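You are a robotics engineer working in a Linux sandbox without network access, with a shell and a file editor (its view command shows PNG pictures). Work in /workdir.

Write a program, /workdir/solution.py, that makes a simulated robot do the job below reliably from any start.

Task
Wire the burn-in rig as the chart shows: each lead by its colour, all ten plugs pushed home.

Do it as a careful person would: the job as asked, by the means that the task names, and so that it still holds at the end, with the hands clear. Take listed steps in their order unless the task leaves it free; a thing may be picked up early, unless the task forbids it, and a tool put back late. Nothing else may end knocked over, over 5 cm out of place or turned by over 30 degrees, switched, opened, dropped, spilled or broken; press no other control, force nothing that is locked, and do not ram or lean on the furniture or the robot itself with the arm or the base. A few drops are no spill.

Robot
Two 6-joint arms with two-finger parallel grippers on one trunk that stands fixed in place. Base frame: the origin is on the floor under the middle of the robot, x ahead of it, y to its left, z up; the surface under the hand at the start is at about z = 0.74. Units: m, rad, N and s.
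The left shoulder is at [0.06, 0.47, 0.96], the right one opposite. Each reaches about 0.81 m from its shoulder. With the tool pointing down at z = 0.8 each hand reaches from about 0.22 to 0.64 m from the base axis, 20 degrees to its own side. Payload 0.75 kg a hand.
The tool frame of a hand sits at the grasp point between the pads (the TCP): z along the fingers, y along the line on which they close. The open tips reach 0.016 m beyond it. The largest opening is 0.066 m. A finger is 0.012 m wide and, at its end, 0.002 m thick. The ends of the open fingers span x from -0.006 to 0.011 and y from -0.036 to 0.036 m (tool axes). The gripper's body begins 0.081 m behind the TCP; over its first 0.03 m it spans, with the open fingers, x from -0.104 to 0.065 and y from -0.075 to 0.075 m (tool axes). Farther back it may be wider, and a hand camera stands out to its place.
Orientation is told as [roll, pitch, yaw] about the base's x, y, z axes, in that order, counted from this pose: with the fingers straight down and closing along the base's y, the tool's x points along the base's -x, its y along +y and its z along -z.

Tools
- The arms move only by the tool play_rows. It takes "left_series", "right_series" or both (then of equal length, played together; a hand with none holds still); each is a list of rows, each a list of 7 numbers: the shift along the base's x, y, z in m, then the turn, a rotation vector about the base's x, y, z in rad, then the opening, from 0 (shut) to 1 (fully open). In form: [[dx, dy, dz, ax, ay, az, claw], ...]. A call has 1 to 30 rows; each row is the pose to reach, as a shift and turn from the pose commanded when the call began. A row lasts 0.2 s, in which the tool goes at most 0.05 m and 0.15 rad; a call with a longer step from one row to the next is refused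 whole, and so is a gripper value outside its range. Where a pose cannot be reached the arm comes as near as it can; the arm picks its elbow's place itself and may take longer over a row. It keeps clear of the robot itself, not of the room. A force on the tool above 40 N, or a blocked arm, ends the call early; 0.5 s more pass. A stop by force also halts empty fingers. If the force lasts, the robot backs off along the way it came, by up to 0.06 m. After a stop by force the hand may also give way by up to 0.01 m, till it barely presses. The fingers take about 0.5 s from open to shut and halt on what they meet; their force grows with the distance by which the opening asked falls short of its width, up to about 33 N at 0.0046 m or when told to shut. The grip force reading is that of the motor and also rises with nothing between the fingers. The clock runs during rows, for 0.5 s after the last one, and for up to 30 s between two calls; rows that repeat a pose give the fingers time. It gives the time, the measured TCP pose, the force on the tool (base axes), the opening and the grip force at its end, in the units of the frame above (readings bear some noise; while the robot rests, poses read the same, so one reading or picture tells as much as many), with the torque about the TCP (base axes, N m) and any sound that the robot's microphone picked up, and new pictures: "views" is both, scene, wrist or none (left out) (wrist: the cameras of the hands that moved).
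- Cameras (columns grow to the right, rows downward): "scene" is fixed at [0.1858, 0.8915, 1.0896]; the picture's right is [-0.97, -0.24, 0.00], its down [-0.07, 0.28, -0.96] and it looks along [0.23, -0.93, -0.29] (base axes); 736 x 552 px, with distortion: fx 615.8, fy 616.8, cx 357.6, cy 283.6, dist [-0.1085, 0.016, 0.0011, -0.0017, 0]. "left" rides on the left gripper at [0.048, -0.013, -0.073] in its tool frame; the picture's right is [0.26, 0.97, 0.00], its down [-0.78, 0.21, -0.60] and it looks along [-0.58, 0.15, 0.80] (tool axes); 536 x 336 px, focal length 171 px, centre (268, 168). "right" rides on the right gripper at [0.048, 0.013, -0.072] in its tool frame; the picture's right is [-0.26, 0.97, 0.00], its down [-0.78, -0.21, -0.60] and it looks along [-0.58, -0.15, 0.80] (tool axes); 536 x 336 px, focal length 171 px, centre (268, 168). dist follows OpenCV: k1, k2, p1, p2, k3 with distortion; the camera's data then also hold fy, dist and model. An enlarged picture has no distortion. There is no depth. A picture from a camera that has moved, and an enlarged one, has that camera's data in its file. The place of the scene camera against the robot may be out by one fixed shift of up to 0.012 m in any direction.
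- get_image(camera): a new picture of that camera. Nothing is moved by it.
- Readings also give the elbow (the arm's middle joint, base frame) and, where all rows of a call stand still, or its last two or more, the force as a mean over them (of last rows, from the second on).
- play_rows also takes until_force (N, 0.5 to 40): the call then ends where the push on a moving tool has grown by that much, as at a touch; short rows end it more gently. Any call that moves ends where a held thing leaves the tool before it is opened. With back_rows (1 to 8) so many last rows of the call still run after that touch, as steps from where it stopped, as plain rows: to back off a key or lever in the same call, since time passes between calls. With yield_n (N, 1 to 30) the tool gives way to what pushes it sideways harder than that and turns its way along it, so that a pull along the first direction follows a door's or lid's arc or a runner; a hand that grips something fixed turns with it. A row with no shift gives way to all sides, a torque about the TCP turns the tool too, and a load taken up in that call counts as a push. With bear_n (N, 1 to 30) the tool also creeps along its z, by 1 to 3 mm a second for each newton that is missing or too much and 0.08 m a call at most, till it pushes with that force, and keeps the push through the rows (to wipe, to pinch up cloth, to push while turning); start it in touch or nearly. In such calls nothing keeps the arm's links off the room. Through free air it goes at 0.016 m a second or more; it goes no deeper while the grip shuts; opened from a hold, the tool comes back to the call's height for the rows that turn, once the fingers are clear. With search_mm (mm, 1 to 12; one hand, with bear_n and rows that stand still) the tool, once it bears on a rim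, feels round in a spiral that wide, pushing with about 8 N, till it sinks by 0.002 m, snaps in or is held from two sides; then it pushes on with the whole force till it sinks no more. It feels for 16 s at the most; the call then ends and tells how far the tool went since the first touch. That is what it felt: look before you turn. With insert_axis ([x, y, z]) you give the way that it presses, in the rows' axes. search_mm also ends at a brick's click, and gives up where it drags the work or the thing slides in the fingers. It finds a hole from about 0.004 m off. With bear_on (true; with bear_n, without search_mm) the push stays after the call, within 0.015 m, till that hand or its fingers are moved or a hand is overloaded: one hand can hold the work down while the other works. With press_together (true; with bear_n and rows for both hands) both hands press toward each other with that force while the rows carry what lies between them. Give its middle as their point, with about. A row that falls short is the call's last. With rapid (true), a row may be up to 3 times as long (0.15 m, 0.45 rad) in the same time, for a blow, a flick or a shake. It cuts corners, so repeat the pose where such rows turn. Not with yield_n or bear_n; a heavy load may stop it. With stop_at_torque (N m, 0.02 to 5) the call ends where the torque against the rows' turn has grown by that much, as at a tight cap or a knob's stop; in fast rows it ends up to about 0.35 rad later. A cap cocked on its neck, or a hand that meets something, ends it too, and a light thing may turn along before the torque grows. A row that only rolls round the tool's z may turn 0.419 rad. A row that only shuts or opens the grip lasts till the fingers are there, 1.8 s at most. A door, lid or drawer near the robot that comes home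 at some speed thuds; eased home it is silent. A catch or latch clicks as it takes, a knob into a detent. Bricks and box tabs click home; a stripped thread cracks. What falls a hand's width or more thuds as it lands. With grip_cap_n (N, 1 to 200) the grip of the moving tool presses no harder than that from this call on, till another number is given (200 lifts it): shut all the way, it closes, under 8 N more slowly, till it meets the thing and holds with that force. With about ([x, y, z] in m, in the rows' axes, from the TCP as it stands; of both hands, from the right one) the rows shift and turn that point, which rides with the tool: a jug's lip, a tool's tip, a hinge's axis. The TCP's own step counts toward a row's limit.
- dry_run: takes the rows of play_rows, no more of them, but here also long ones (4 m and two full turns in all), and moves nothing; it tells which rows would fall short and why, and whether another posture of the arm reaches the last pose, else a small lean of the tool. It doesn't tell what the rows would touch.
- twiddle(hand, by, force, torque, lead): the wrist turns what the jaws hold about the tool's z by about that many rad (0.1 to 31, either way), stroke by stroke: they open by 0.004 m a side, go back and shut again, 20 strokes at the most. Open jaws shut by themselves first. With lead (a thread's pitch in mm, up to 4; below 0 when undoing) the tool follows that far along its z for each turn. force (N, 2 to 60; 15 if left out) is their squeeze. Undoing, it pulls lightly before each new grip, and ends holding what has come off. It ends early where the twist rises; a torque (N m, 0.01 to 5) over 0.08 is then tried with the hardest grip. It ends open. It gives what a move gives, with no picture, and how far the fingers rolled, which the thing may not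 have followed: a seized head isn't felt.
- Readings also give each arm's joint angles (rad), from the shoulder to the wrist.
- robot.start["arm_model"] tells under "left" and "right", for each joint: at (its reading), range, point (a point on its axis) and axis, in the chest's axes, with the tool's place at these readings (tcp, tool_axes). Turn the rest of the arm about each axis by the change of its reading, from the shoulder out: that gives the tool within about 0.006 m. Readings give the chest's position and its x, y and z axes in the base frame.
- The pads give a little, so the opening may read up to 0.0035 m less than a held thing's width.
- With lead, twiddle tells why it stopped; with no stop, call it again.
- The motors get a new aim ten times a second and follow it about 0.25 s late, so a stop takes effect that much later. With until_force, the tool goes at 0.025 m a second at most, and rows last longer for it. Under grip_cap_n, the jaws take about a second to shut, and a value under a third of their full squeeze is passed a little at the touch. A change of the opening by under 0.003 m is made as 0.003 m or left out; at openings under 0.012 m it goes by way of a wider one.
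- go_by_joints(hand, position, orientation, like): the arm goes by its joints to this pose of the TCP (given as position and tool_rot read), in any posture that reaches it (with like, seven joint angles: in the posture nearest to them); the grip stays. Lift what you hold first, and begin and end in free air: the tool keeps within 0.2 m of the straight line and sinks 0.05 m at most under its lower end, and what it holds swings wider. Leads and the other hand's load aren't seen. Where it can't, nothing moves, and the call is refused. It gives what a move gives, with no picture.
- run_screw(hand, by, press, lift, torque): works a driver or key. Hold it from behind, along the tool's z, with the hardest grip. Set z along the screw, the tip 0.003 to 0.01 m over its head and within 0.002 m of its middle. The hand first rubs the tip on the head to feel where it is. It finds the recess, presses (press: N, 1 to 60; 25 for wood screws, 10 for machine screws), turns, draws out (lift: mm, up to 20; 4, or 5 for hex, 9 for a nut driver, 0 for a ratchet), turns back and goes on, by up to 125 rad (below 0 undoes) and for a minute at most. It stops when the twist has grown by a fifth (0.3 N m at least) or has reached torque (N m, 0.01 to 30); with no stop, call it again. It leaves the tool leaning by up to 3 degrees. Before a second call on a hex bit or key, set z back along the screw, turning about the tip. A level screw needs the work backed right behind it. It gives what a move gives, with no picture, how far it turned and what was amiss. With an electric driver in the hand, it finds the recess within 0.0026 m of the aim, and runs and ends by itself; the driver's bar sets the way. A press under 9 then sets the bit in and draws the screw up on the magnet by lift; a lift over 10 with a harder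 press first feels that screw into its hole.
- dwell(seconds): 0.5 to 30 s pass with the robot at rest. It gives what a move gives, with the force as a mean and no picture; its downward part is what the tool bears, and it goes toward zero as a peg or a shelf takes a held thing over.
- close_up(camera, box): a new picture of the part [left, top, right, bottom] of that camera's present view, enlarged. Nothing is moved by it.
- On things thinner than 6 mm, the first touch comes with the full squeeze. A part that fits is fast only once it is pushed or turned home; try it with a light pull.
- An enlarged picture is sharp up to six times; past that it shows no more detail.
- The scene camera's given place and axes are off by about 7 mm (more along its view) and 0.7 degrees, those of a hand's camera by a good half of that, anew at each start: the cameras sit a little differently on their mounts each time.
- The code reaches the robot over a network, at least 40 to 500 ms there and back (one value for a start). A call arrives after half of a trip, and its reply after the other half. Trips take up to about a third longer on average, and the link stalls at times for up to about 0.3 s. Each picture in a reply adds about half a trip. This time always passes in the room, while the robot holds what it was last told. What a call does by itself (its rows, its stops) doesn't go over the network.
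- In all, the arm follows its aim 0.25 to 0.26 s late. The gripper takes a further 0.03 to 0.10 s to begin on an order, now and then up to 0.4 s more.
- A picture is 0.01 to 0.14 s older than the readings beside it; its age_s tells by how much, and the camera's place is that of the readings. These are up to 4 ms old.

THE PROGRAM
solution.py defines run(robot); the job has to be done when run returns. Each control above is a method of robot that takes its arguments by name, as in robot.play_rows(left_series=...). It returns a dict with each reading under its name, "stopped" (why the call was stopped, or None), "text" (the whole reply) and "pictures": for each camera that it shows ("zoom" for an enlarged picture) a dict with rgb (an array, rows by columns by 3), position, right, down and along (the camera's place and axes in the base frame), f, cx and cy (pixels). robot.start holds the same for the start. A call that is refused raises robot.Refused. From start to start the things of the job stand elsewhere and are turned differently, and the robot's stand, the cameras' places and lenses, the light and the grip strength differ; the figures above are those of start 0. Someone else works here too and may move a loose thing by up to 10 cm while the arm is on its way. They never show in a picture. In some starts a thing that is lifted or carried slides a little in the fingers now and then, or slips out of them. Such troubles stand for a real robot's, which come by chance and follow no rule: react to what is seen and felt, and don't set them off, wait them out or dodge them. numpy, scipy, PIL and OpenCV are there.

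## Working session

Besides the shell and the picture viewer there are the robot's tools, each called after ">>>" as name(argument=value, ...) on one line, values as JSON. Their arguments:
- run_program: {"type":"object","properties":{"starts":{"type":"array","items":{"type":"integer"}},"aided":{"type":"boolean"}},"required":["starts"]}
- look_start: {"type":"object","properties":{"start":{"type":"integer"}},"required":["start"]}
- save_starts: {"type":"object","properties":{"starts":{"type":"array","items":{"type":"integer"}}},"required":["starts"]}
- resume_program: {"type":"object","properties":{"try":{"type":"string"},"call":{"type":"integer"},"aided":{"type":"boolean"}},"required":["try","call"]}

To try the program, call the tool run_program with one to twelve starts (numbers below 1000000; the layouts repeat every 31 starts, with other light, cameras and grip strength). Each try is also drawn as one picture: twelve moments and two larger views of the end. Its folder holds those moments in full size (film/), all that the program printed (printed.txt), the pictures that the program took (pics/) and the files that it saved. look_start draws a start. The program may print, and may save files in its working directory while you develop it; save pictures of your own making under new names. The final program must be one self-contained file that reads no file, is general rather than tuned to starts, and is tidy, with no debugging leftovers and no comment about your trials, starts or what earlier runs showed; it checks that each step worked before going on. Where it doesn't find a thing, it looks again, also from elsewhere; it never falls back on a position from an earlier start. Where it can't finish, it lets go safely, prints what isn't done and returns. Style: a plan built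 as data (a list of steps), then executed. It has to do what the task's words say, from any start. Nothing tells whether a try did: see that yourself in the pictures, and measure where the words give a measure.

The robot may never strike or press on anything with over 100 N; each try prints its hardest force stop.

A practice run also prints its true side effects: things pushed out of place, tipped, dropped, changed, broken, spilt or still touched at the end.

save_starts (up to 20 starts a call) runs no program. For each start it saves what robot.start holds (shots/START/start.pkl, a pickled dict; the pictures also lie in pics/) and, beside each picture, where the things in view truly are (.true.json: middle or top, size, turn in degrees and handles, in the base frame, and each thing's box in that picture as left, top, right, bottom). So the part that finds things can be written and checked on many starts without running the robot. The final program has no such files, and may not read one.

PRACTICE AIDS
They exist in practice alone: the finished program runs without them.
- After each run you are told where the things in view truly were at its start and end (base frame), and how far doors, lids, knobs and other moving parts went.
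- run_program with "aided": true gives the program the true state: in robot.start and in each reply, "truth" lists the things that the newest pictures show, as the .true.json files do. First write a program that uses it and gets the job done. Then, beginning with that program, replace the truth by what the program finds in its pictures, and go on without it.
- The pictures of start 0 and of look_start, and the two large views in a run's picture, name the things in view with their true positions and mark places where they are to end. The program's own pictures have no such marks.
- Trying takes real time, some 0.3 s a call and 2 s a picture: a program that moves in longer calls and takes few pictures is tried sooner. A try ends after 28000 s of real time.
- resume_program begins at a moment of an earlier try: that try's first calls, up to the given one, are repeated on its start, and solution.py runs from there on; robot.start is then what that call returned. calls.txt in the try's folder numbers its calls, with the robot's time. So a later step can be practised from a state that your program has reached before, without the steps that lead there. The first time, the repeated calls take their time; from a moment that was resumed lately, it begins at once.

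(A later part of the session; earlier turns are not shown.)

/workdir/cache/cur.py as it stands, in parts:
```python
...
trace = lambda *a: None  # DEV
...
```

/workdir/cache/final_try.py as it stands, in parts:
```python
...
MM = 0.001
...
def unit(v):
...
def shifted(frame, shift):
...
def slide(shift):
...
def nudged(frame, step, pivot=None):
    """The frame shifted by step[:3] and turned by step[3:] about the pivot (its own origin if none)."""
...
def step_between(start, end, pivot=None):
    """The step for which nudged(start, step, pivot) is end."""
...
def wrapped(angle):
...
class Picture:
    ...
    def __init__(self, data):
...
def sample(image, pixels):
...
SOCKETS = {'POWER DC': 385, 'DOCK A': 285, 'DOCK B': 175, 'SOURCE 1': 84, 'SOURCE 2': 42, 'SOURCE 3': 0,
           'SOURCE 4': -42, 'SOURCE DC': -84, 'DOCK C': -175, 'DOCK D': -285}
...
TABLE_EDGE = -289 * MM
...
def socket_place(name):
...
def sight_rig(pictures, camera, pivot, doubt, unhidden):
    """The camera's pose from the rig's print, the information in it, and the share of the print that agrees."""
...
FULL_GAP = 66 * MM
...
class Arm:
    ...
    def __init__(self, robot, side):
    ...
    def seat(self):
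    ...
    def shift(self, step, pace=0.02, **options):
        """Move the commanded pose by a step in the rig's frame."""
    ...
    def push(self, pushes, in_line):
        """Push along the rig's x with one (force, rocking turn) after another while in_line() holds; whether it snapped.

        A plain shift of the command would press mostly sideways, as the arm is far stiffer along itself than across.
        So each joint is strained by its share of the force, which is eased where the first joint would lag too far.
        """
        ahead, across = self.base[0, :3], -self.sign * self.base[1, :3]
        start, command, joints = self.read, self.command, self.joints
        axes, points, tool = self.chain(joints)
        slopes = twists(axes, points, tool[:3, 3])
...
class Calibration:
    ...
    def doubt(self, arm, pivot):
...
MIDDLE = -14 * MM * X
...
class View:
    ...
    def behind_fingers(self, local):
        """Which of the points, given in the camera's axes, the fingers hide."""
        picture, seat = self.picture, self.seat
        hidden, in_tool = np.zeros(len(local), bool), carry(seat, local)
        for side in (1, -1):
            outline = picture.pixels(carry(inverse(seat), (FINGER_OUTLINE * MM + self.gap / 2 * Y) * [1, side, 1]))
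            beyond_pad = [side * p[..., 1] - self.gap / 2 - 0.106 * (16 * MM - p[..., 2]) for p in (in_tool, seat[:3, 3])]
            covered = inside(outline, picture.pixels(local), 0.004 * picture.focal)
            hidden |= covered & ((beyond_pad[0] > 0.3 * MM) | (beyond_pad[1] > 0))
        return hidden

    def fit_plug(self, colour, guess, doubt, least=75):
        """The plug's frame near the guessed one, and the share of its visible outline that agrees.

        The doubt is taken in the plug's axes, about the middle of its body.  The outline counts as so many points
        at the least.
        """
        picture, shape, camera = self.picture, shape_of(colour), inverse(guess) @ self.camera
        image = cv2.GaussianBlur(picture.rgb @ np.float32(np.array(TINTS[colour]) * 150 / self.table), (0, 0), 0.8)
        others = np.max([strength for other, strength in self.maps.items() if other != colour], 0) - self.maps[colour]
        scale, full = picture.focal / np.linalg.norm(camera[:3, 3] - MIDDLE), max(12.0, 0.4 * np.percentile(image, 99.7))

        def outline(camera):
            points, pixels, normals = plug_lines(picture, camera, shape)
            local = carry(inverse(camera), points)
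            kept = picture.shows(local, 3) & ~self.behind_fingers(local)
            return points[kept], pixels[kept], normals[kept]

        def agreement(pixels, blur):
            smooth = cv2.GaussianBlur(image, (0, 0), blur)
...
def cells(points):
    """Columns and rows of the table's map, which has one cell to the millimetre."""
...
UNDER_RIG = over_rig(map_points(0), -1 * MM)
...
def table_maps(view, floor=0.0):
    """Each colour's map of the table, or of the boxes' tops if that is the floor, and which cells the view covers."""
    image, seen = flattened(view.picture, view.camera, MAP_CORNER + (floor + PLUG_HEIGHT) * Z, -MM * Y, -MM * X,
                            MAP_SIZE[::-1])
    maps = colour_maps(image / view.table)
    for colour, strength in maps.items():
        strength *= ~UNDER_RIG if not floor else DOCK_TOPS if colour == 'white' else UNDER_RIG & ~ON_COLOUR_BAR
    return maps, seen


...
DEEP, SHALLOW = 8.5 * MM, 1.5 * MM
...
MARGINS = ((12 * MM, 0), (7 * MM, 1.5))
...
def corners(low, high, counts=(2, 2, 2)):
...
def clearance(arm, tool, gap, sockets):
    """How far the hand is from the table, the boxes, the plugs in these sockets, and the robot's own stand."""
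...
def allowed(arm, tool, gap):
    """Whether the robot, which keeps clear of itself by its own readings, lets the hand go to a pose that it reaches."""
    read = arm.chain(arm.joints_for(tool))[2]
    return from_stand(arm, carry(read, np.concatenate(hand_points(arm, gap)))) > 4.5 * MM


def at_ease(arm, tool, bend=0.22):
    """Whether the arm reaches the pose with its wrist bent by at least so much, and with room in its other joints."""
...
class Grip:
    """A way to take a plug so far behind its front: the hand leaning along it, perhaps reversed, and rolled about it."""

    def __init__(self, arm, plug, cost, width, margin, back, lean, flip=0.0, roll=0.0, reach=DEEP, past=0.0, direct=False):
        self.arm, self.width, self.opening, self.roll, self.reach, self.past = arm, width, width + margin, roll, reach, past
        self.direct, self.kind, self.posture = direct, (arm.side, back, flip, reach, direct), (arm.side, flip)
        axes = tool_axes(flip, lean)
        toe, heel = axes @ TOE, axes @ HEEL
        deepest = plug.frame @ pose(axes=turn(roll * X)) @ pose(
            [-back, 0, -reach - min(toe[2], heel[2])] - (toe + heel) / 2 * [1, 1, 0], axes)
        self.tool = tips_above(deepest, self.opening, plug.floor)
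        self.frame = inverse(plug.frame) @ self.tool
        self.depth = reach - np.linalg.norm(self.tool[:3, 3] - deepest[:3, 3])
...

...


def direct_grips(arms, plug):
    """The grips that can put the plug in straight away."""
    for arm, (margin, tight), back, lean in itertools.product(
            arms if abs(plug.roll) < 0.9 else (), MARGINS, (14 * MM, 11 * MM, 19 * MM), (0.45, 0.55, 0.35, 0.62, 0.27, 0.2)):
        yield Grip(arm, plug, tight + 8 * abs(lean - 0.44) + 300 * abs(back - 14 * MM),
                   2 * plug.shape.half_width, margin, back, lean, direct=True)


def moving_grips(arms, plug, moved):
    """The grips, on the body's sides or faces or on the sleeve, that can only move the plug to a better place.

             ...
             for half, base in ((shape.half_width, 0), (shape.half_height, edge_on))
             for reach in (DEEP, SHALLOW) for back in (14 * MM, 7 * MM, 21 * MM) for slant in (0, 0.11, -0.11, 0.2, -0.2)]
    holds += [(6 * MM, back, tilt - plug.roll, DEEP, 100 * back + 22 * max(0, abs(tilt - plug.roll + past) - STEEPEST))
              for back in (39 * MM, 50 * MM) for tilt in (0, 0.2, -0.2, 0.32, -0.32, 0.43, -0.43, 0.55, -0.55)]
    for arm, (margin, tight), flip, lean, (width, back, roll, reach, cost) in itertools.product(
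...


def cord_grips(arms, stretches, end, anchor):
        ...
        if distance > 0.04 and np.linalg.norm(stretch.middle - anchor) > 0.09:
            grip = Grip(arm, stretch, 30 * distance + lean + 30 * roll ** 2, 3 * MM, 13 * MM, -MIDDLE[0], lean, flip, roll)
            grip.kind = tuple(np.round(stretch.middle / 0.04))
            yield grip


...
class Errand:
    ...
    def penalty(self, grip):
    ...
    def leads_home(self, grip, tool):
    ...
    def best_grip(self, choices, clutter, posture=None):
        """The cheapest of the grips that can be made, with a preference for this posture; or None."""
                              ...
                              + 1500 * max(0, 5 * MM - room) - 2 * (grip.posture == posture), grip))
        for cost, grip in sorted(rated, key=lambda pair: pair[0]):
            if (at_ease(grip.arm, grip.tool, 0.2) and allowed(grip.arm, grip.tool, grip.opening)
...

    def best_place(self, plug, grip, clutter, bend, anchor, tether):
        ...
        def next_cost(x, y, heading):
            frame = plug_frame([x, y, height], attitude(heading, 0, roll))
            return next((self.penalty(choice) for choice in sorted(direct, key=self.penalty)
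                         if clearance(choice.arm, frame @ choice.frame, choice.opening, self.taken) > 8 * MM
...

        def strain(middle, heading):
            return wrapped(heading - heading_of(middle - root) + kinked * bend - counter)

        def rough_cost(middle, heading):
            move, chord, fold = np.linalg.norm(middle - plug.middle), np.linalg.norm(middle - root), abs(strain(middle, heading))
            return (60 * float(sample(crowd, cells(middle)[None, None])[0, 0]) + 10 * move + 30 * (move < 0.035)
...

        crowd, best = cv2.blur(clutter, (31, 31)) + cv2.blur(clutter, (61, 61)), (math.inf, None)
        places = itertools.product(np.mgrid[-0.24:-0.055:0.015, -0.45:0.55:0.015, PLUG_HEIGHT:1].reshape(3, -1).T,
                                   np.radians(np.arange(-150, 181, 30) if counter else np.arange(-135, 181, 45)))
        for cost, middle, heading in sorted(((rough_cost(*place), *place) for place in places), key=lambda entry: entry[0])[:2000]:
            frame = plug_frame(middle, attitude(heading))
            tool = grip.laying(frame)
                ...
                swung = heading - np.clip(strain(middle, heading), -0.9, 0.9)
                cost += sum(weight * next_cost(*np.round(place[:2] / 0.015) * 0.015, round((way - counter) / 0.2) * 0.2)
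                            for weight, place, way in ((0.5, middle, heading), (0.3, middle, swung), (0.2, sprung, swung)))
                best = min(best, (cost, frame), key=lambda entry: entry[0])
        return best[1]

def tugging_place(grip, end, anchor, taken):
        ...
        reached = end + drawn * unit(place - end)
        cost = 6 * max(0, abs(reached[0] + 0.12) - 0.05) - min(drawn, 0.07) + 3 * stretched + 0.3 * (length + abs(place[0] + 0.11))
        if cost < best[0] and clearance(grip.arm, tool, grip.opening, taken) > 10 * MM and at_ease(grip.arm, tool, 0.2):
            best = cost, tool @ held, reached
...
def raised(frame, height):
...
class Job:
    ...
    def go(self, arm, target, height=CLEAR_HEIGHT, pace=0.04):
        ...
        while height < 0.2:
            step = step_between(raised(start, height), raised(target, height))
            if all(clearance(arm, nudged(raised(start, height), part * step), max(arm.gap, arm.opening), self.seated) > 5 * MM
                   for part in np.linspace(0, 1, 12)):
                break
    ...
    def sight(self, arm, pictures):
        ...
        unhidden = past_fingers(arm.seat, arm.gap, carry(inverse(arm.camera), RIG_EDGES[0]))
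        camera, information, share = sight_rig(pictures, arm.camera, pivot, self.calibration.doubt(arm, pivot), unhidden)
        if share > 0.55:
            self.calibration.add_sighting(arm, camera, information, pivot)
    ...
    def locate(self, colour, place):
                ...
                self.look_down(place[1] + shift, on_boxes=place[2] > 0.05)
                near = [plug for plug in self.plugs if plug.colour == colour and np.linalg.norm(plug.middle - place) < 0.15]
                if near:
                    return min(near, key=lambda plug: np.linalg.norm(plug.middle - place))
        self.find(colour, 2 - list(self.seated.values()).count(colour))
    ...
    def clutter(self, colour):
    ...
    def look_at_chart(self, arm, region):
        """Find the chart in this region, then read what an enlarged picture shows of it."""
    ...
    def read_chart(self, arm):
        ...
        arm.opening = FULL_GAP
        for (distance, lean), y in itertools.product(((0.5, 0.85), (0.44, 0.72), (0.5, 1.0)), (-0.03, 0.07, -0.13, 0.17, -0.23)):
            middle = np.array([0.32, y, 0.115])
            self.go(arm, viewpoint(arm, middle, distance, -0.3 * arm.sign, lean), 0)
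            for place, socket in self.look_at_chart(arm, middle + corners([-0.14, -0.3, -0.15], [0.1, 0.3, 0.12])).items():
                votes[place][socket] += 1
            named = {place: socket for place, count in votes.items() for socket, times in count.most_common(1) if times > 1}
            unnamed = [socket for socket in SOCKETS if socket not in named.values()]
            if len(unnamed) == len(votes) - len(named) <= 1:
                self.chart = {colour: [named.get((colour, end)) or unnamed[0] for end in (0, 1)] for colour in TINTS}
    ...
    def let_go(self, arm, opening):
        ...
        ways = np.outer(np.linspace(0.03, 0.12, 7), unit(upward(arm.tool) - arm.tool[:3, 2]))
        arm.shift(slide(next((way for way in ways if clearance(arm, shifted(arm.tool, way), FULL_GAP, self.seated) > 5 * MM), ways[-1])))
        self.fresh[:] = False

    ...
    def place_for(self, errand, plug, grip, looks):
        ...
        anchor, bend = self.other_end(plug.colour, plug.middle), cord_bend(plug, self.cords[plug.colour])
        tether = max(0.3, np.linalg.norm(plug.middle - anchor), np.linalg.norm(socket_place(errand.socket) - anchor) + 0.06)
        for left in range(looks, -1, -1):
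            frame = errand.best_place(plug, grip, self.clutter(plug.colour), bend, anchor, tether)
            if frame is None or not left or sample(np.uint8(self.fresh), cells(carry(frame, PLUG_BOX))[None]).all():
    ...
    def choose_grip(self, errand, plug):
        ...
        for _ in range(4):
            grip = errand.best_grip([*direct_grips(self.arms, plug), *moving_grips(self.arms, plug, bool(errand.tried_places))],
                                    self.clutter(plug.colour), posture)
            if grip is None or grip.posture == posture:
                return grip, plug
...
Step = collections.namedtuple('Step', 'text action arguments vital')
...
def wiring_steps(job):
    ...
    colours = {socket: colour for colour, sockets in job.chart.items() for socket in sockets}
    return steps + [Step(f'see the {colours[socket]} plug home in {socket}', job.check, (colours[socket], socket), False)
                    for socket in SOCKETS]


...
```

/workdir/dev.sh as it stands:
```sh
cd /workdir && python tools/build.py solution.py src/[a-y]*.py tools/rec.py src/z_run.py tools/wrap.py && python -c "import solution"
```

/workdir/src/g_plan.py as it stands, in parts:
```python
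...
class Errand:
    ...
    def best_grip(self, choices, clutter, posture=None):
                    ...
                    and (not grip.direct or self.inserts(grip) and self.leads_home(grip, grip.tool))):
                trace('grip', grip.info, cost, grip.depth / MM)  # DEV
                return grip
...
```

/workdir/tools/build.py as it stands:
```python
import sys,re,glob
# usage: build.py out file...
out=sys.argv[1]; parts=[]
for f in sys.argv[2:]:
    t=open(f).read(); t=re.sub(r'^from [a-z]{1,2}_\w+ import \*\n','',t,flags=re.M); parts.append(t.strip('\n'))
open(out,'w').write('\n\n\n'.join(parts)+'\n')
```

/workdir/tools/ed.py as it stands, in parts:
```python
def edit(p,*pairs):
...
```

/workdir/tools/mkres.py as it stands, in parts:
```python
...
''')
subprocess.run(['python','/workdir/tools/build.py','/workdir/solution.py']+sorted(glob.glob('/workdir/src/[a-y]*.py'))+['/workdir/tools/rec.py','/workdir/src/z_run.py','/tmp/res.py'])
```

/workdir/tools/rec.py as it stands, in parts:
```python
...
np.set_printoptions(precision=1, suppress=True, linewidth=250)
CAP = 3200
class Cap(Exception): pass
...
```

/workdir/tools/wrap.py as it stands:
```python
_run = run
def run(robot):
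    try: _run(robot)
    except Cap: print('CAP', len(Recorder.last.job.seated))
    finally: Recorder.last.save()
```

```bash
cd /workdir/tools && cat > e.py <<'EOF'
from ed import edit
edit('c_arm.py',
 ('''"""Push along the rig's x with one (force, rocking turn) after another while in_line() holds; whether it snapped.''',
  '''"""Push along the rig's x with one (force, rocking turn) after another while in_line(); whether it snapped.'''))
edit('e_plug.py',
 ("""            beyond_pad = [side * p[..., 1] - self.gap / 2 - 0.106 * (16 * MM - p[..., 2]) for p in (in_tool, seat[:3, 3])]
""", """            beyond_pad = [side * points[..., 1] - self.gap / 2 - 0.106 * (16 * MM - points[..., 2])
                          for points in (in_tool, seat[:3, 3])]
"""),
 ("""        scale, full = picture.focal / np.linalg.norm(camera[:3, 3] - MIDDLE), max(12.0, 0.4 * np.percentile(image, 99.7))
""", """        scale = picture.focal / np.linalg.norm(camera[:3, 3] - MIDDLE)
        full = max(12.0, 0.4 * np.percentile(image, 99.7))
"""))
edit('f_find.py',
 ("""    for colour, strength in maps.items():
        strength *= ~UNDER_RIG if""", """    for colour in maps:
        maps[colour] *= ~UNDER_RIG if"""))
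edit('g_plan.py',
 ('''"""Whether the robot, which keeps clear of itself by its own readings, lets the hand go to a pose that it reaches."""''',
  '''"""Whether the robot, which keeps clear of itself by its own readings, lets the hand go to a pose in reach."""'''),
 ('''"""A way to take a plug so far behind its front: the hand leaning along it, perhaps reversed, and rolled about it."""''',
  '''"""A way to take a plug so far behind its front: the hand leaning along it, perhaps reversed, rolled about it."""'''),
 ("""    def __init__(self, arm, plug, cost, width, margin, back, lean, flip=0.0, roll=0.0, reach=DEEP, past=0.0, direct=False):
        self.arm, self.width, self.opening, self.roll, self.reach, self.past = arm, width, width + margin, roll, reach, past
        self.direct, self.kind, self.posture = direct, (arm.side, back, flip, reach, direct), (arm.side, flip)
""", """    def __init__(self, arm, plug, cost, width, margin, back, lean, flip=0.0, roll=0.0, reach=DEEP, past=0.0,
                 direct=False):
        self.arm, self.width, self.opening = arm, width, width + margin
        self.roll, self.reach, self.past, self.direct = roll, reach, past, direct
        self.kind, self.posture = (arm.side, back, flip, reach, direct), (arm.side, flip)
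"""),
 ("""    for arm, (margin, tight), back, lean in itertools.product(
            arms if abs(plug.roll) < 0.9 else (), MARGINS, (14 * MM, 11 * MM, 19 * MM), (0.45, 0.55, 0.35, 0.62, 0.27, 0.2)):
""", """    if abs(plug.roll) >= 0.9:
        return
    for arm, (margin, tight), back, lean in itertools.product(
            arms, MARGINS, (14 * MM, 11 * MM, 19 * MM), (0.45, 0.55, 0.35, 0.62, 0.27, 0.2)):
"""),
 ("""             for reach in (DEEP, SHALLOW) for back in (14 * MM, 7 * MM, 21 * MM) for slant in (0, 0.11, -0.11, 0.2, -0.2)]
""", """             for reach in (DEEP, SHALLOW) for back in (14 * MM, 7 * MM, 21 * MM)
             for slant in (0, 0.11, -0.11, 0.2, -0.2)]
"""),
 ("""            grip = Grip(arm, stretch, 30 * distance + lean + 30 * roll ** 2, 3 * MM, 13 * MM, -MIDDLE[0], lean, flip, roll)
""", """            cost = 30 * distance + lean + 30 * roll ** 2
            grip = Grip(arm, stretch, cost, 3 * MM, 13 * MM, -MIDDLE[0], lean, flip, roll)
"""),
 ("""        for cost, grip in sorted(rated, key=lambda pair: pair[0]):""", """        for _, grip in sorted(rated, key=lambda pair: pair[0]):"""),
 ("""trace('grip', grip.info, cost, grip.depth / MM)""", """trace('grip', grip.info, _, grip.depth / MM)"""),
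 (("""            return next((self.penalty(choice) for choice in sorted(direct""", """        def strain("""),
  """            for choice in sorted(direct, key=self.penalty):
                tool = frame @ choice.frame
                if (clearance(choice.arm, tool, choice.opening, self.taken) > 8 * MM
                        and at_ease(choice.arm, tool) and self.leads_home(choice, tool)):
                    return self.penalty(choice)
            return 24 if kinked else 12

"""),
 (("""            move, chord, fold = np.linalg""", """        crowd, best = cv2.blur"""),
  """            move, fold = np.linalg.norm(middle - plug.middle), abs(strain(middle, heading))
            surroundings = (60 * float(sample(crowd, cells(middle)[None, None])[0, 0])
                            + 100 * max(0, TABLE_EDGE + 0.08 - middle[0])
                            + sum(4 * (np.linalg.norm(middle - place) < 0.06) for place in self.tried_places)
                            + sum(4 * (middle[0] > -0.13 and abs(middle[1] - y) < 0.03) for y in taken_ys))
            cord = (100 * max(0, np.linalg.norm(middle - anchor) - tether)
                    + 15 * max(0, 0.19 + 0.06 * tilt - np.linalg.norm(middle - root))
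                    + 25 * max(0, (plug.middle - middle) @ unit(plug.middle - root) - 0.06)
                    + (0.8 + 2 * tilt) * fold + 8 * max(0, fold - 1.1))
            way = (10 * move + 30 * (move < 0.035) + 4 * abs(middle[1] - socket_place(self.socket)[1])
                   + 0.6 * abs(wrapped(heading - counter)))
            return surroundings + cord + way

        taken_ys = [socket_place(name)[1] for name in self.taken]
"""),
 ("""        for cost, middle, heading in sorted(((rough_cost(*place), *place) for place in places), key=lambda entry: entry[0])[:2000]:
""", """        rated = sorted(((rough_cost(*place), *place) for place in places), key=lambda entry: entry[0])
        for cost, middle, heading in rated[:2000]:
"""),
 ("""                cost += sum(weight * next_cost(*np.round(place[:2] / 0.015) * 0.015, round((way - counter) / 0.2) * 0.2)
                            for weight, place, way in ((0.5, middle, heading), (0.3, middle, swung), (0.2, sprung, swung)))
""", """                outcomes = (0.5, middle, heading), (0.3, middle, swung), (0.2, sprung, swung)
                cost += sum(chance * next_cost(*np.round(place[:2] / 0.015) * 0.015, round((way - counter) / 0.2) * 0.2)
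                            for chance, place, way in outcomes)
"""),
 ("""        cost = 6 * max(0, abs(reached[0] + 0.12) - 0.05) - min(drawn, 0.07) + 3 * stretched + 0.3 * (length + abs(place[0] + 0.11))
""", """        cost = (6 * max(0, abs(reached[0] + 0.12) - 0.05) - min(drawn, 0.07) + 3 * stretched
                + 0.3 * (length + abs(place[0] + 0.11)))
"""))
edit('h_job.py',
 ("""            step = step_between(raised(start, height), raised(target, height))
            if all(clearance(arm, nudged(raised(start, height), part * step), max(arm.gap, arm.opening), self.seated) > 5 * MM
""", """            top = raised(start, height)
            step = step_between(top, raised(target, height))
            if all(clearance(arm, nudged(top, part * step), max(arm.gap, arm.opening), self.seated) > 5 * MM
"""),
 ("""        camera, information, share = sight_rig(pictures, arm.camera, pivot, self.calibration.doubt(arm, pivot), unhidden)
""", """        doubt = self.calibration.doubt(arm, pivot)
        camera, information, share = sight_rig(pictures, arm.camera, pivot, doubt, unhidden)
"""),
 ("""                near = [plug for plug in self.plugs if plug.colour == colour and np.linalg.norm(plug.middle - place) < 0.15]
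""", """                near = [plug for plug in self.plugs
                        if plug.colour == colour and np.linalg.norm(plug.middle - place) < 0.15]
"""),
 ("""        for (distance, lean), y in itertools.product(((0.5, 0.85), (0.44, 0.72), (0.5, 1.0)), (-0.03, 0.07, -0.13, 0.17, -0.23)):
""", """        for (distance, lean), y in itertools.product(((0.5, 0.85), (0.44, 0.72), (0.5, 1.0)),
                                                     (-0.03, 0.07, -0.13, 0.17, -0.23)):
"""),
 ("""            for place, socket in self.look_at_chart(arm, middle + corners([-0.14, -0.3, -0.15], [0.1, 0.3, 0.12])).items():
""", """            region = middle + corners([-0.14, -0.3, -0.15], [0.1, 0.3, 0.12])
            for place, socket in self.look_at_chart(arm, region).items():
"""),
 ("""            named = {place: socket for place, count in votes.items() for socket, times in count.most_common(1) if times > 1}
""", """            named = {place: socket for place, count in votes.items()
                     for socket, times in count.most_common(1) if times > 1}
"""),
 ("""        arm.shift(slide(next((way for way in ways if clearance(arm, shifted(arm.tool, way), FULL_GAP, self.seated) > 5 * MM), ways[-1])))
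""", """        roomy = (way for way in ways if clearance(arm, shifted(arm.tool, way), FULL_GAP, self.seated) > 5 * MM)
        arm.shift(slide(next(roomy, ways[-1])))
"""),
 ("""        tether = max(0.3, np.linalg.norm(plug.middle - anchor), np.linalg.norm(socket_place(errand.socket) - anchor) + 0.06)
""", """        tether = max(0.3, np.linalg.norm(plug.middle - anchor),
                     np.linalg.norm(socket_place(errand.socket) - anchor) + 0.06)
"""),
 ("""            grip = errand.best_grip([*direct_grips(self.arms, plug), *moving_grips(self.arms, plug, bool(errand.tried_places))],
                                    self.clutter(plug.colour), posture)
""", """            choices = [*direct_grips(self.arms, plug), *moving_grips(self.arms, plug, bool(errand.tried_places))]
            grip = errand.best_grip(choices, self.clutter(plug.colour), posture)
"""))
edit('z_run.py',
 ("""    return steps + [Step(f'see the {colours[socket]} plug home in {socket}', job.check, (colours[socket], socket), False)
                    for socket in SOCKETS]
""", """    steps += [Step(f'see the {colours[socket]} plug home in {socket}', job.check, (colours[socket], socket), False)
              for socket in SOCKETS]
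    return steps
"""))
EOF
cat ed.py; python e.py && cd .. && python tools/final.py cache/final_try.py && sed -n '/def best_place/,/^def tugging/p' src/g_plan.py
```

```text
def edit(p,*pairs):
    p='/workdir/src/'+p; t=open(p).read()
    for a,b in pairs:
        if isinstance(a,tuple):
            i=t.index(a[0]); j=t.index(a[1],i) if a[1] else len(t); t=t[:i]+b+t[j:]
        else:
            assert t.count(a)==1,(a,t.count(a)); t=t.replace(a,b)
    open(p,'w').write(t)
unused def run 1919
undefined set()
1930 lines
    def best_place(self, plug, grip, clutter, bend, anchor, tether):
        """A clear place where this grip can lay the plug and from which it can go into the socket, or None.

        It lies no farther than the tether from the anchor, the lead's other end.  Places are preferred that don't fold
        the cord, and that still do when it draws the plug back and round toward its root, the part of it that stays
        where it is.  A tilt that has outlasted a move comes from a kink.  A mild one is put up with; one that keeps the
        plug on its side is bent back, by turning the plug against it.
        """
        root, tilt = plug.middle - 0.2 * attitude(plug.heading + bend)[:, 0], abs(plug.roll)
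        kinked = bool(self.tried_places) and 0.3 < tilt < 1.15
        counter = math.copysign(1.3, bend) * (bool(self.tried_places) and tilt >= 1.15)
        roll = kinked * np.clip(plug.roll, -STEEPEST, STEEPEST)
        height = PLUG_HEIGHT + 6 * MM * abs(roll)
        laid = Plug(self.colour, plug_frame(height * Z, attitude(0, 0, roll)))
        direct = [choice for choice in direct_grips(self.arms, laid) if self.inserts(choice)]
        direct = [choice for choice in direct if choice.cost < min(other.cost for other in direct) + 1.5 + kinked]

        @functools.cache
        def next_cost(x, y, heading):
            frame = plug_frame([x, y, height], attitude(heading, 0, roll))
            for choice in sorted(direct, key=self.penalty):
                tool = frame @ choice.frame
                if (clearance(choice.arm, tool, choice.opening, self.taken) > 8 * MM
                        and at_ease(choice.arm, tool) and self.leads_home(choice, tool)):
                    return self.penalty(choice)
            return 24 if kinked else 12

        def strain(middle, heading):
            return wrapped(heading - heading_of(middle - root) + kinked * bend - counter)

        def rough_cost(middle, heading):
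            move, fold = np.linalg.norm(middle - plug.middle), abs(strain(middle, heading))
            surroundings = (60 * float(sample(crowd, cells(middle)[None, None])[0, 0])
                            + 100 * max(0, TABLE_EDGE + 0.08 - middle[0])
                            + sum(4 * (np.linalg.norm(middle - place) < 0.06) for place in self.tried_places)
                            + sum(4 * (middle[0] > -0.13 and abs(middle[1] - y) < 0.03) for y in taken_ys))
            cord = (100 * max(0, np.linalg.norm(middle - anchor) - tether)
                    + 15 * max(0, 0.19 + 0.06 * tilt - np.linalg.norm(middle - root))
                    + 25 * max(0, (plug.middle - middle) @ unit(plug.middle - root) - 0.06)
                    + (0.8 + 2 * tilt) * fold + 8 * max(0, fold - 1.1))
            way = (10 * move + 30 * (move < 0.035) + 4 * abs(middle[1] - socket_place(self.socket)[1])
                   + 0.6 * abs(wrapped(heading - counter)))
            return surroundings + cord + way

        taken_ys = [socket_place(name)[1] for name in self.taken]
        crowd, best = cv2.blur(clutter, (31, 31)) + cv2.blur(clutter, (61, 61)), (math.inf, None)
        places = itertools.product(np.mgrid[-0.24:-0.055:0.015, -0.45:0.55:0.015, PLUG_HEIGHT:1].reshape(3, -1).T,
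                                   np.radians(np.arange(-150, 181, 30) if counter else np.arange(-135, 181, 45)))
        rated = sorted(((rough_cost(*place), *place) for place in places), key=lambda entry: entry[0])
        for cost, middle, heading in rated[:2000]:
            frame = plug_frame(middle, attitude(heading))
            tool = grip.laying(frame)
            if cost >= best[0]:
                break
            if (clearance(grip.arm, tool, grip.opening, self.taken) > 10 * MM and at_ease(grip.arm, tool, 0.2)
                    and turns_short(grip.arm, grip.tool, tool)):
                sprung = middle + unit(plug.middle - middle) * min(0.04, np.linalg.norm(plug.middle - middle) / 2)
                swung = heading - np.clip(strain(middle, heading), -0.9, 0.9)
                outcomes = (0.5, middle, heading), (0.3, middle, swung), (0.2, sprung, swung)
                cost += sum(chance * next_cost(*np.round(place[:2] / 0.015) * 0.015, round((way - counter) / 0.2) * 0.2)
                            for chance, place, way in outcomes)
                best = min(best, (cost, frame), key=lambda entry: entry[0])
        trace('place', best[0], best[1] is not None and (carry(best[1], MIDDLE) / MM, math.degrees(heading_of(best[1][:3, 0]))))  # DEV
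        return best[1]


def tugging_place(grip, end, anchor, taken):
```

```bash
cd /workdir && sed -i 's/^CAP = 3200/CAP = 4200/' tools/rec.py && sh dev.sh && cp solution.py cache/dev_050.py && df -h /workdir | tail -1 && du -sh runs
```

```text
/dev/vda        252G   12G   70G  15% /
9.4G	runs
```

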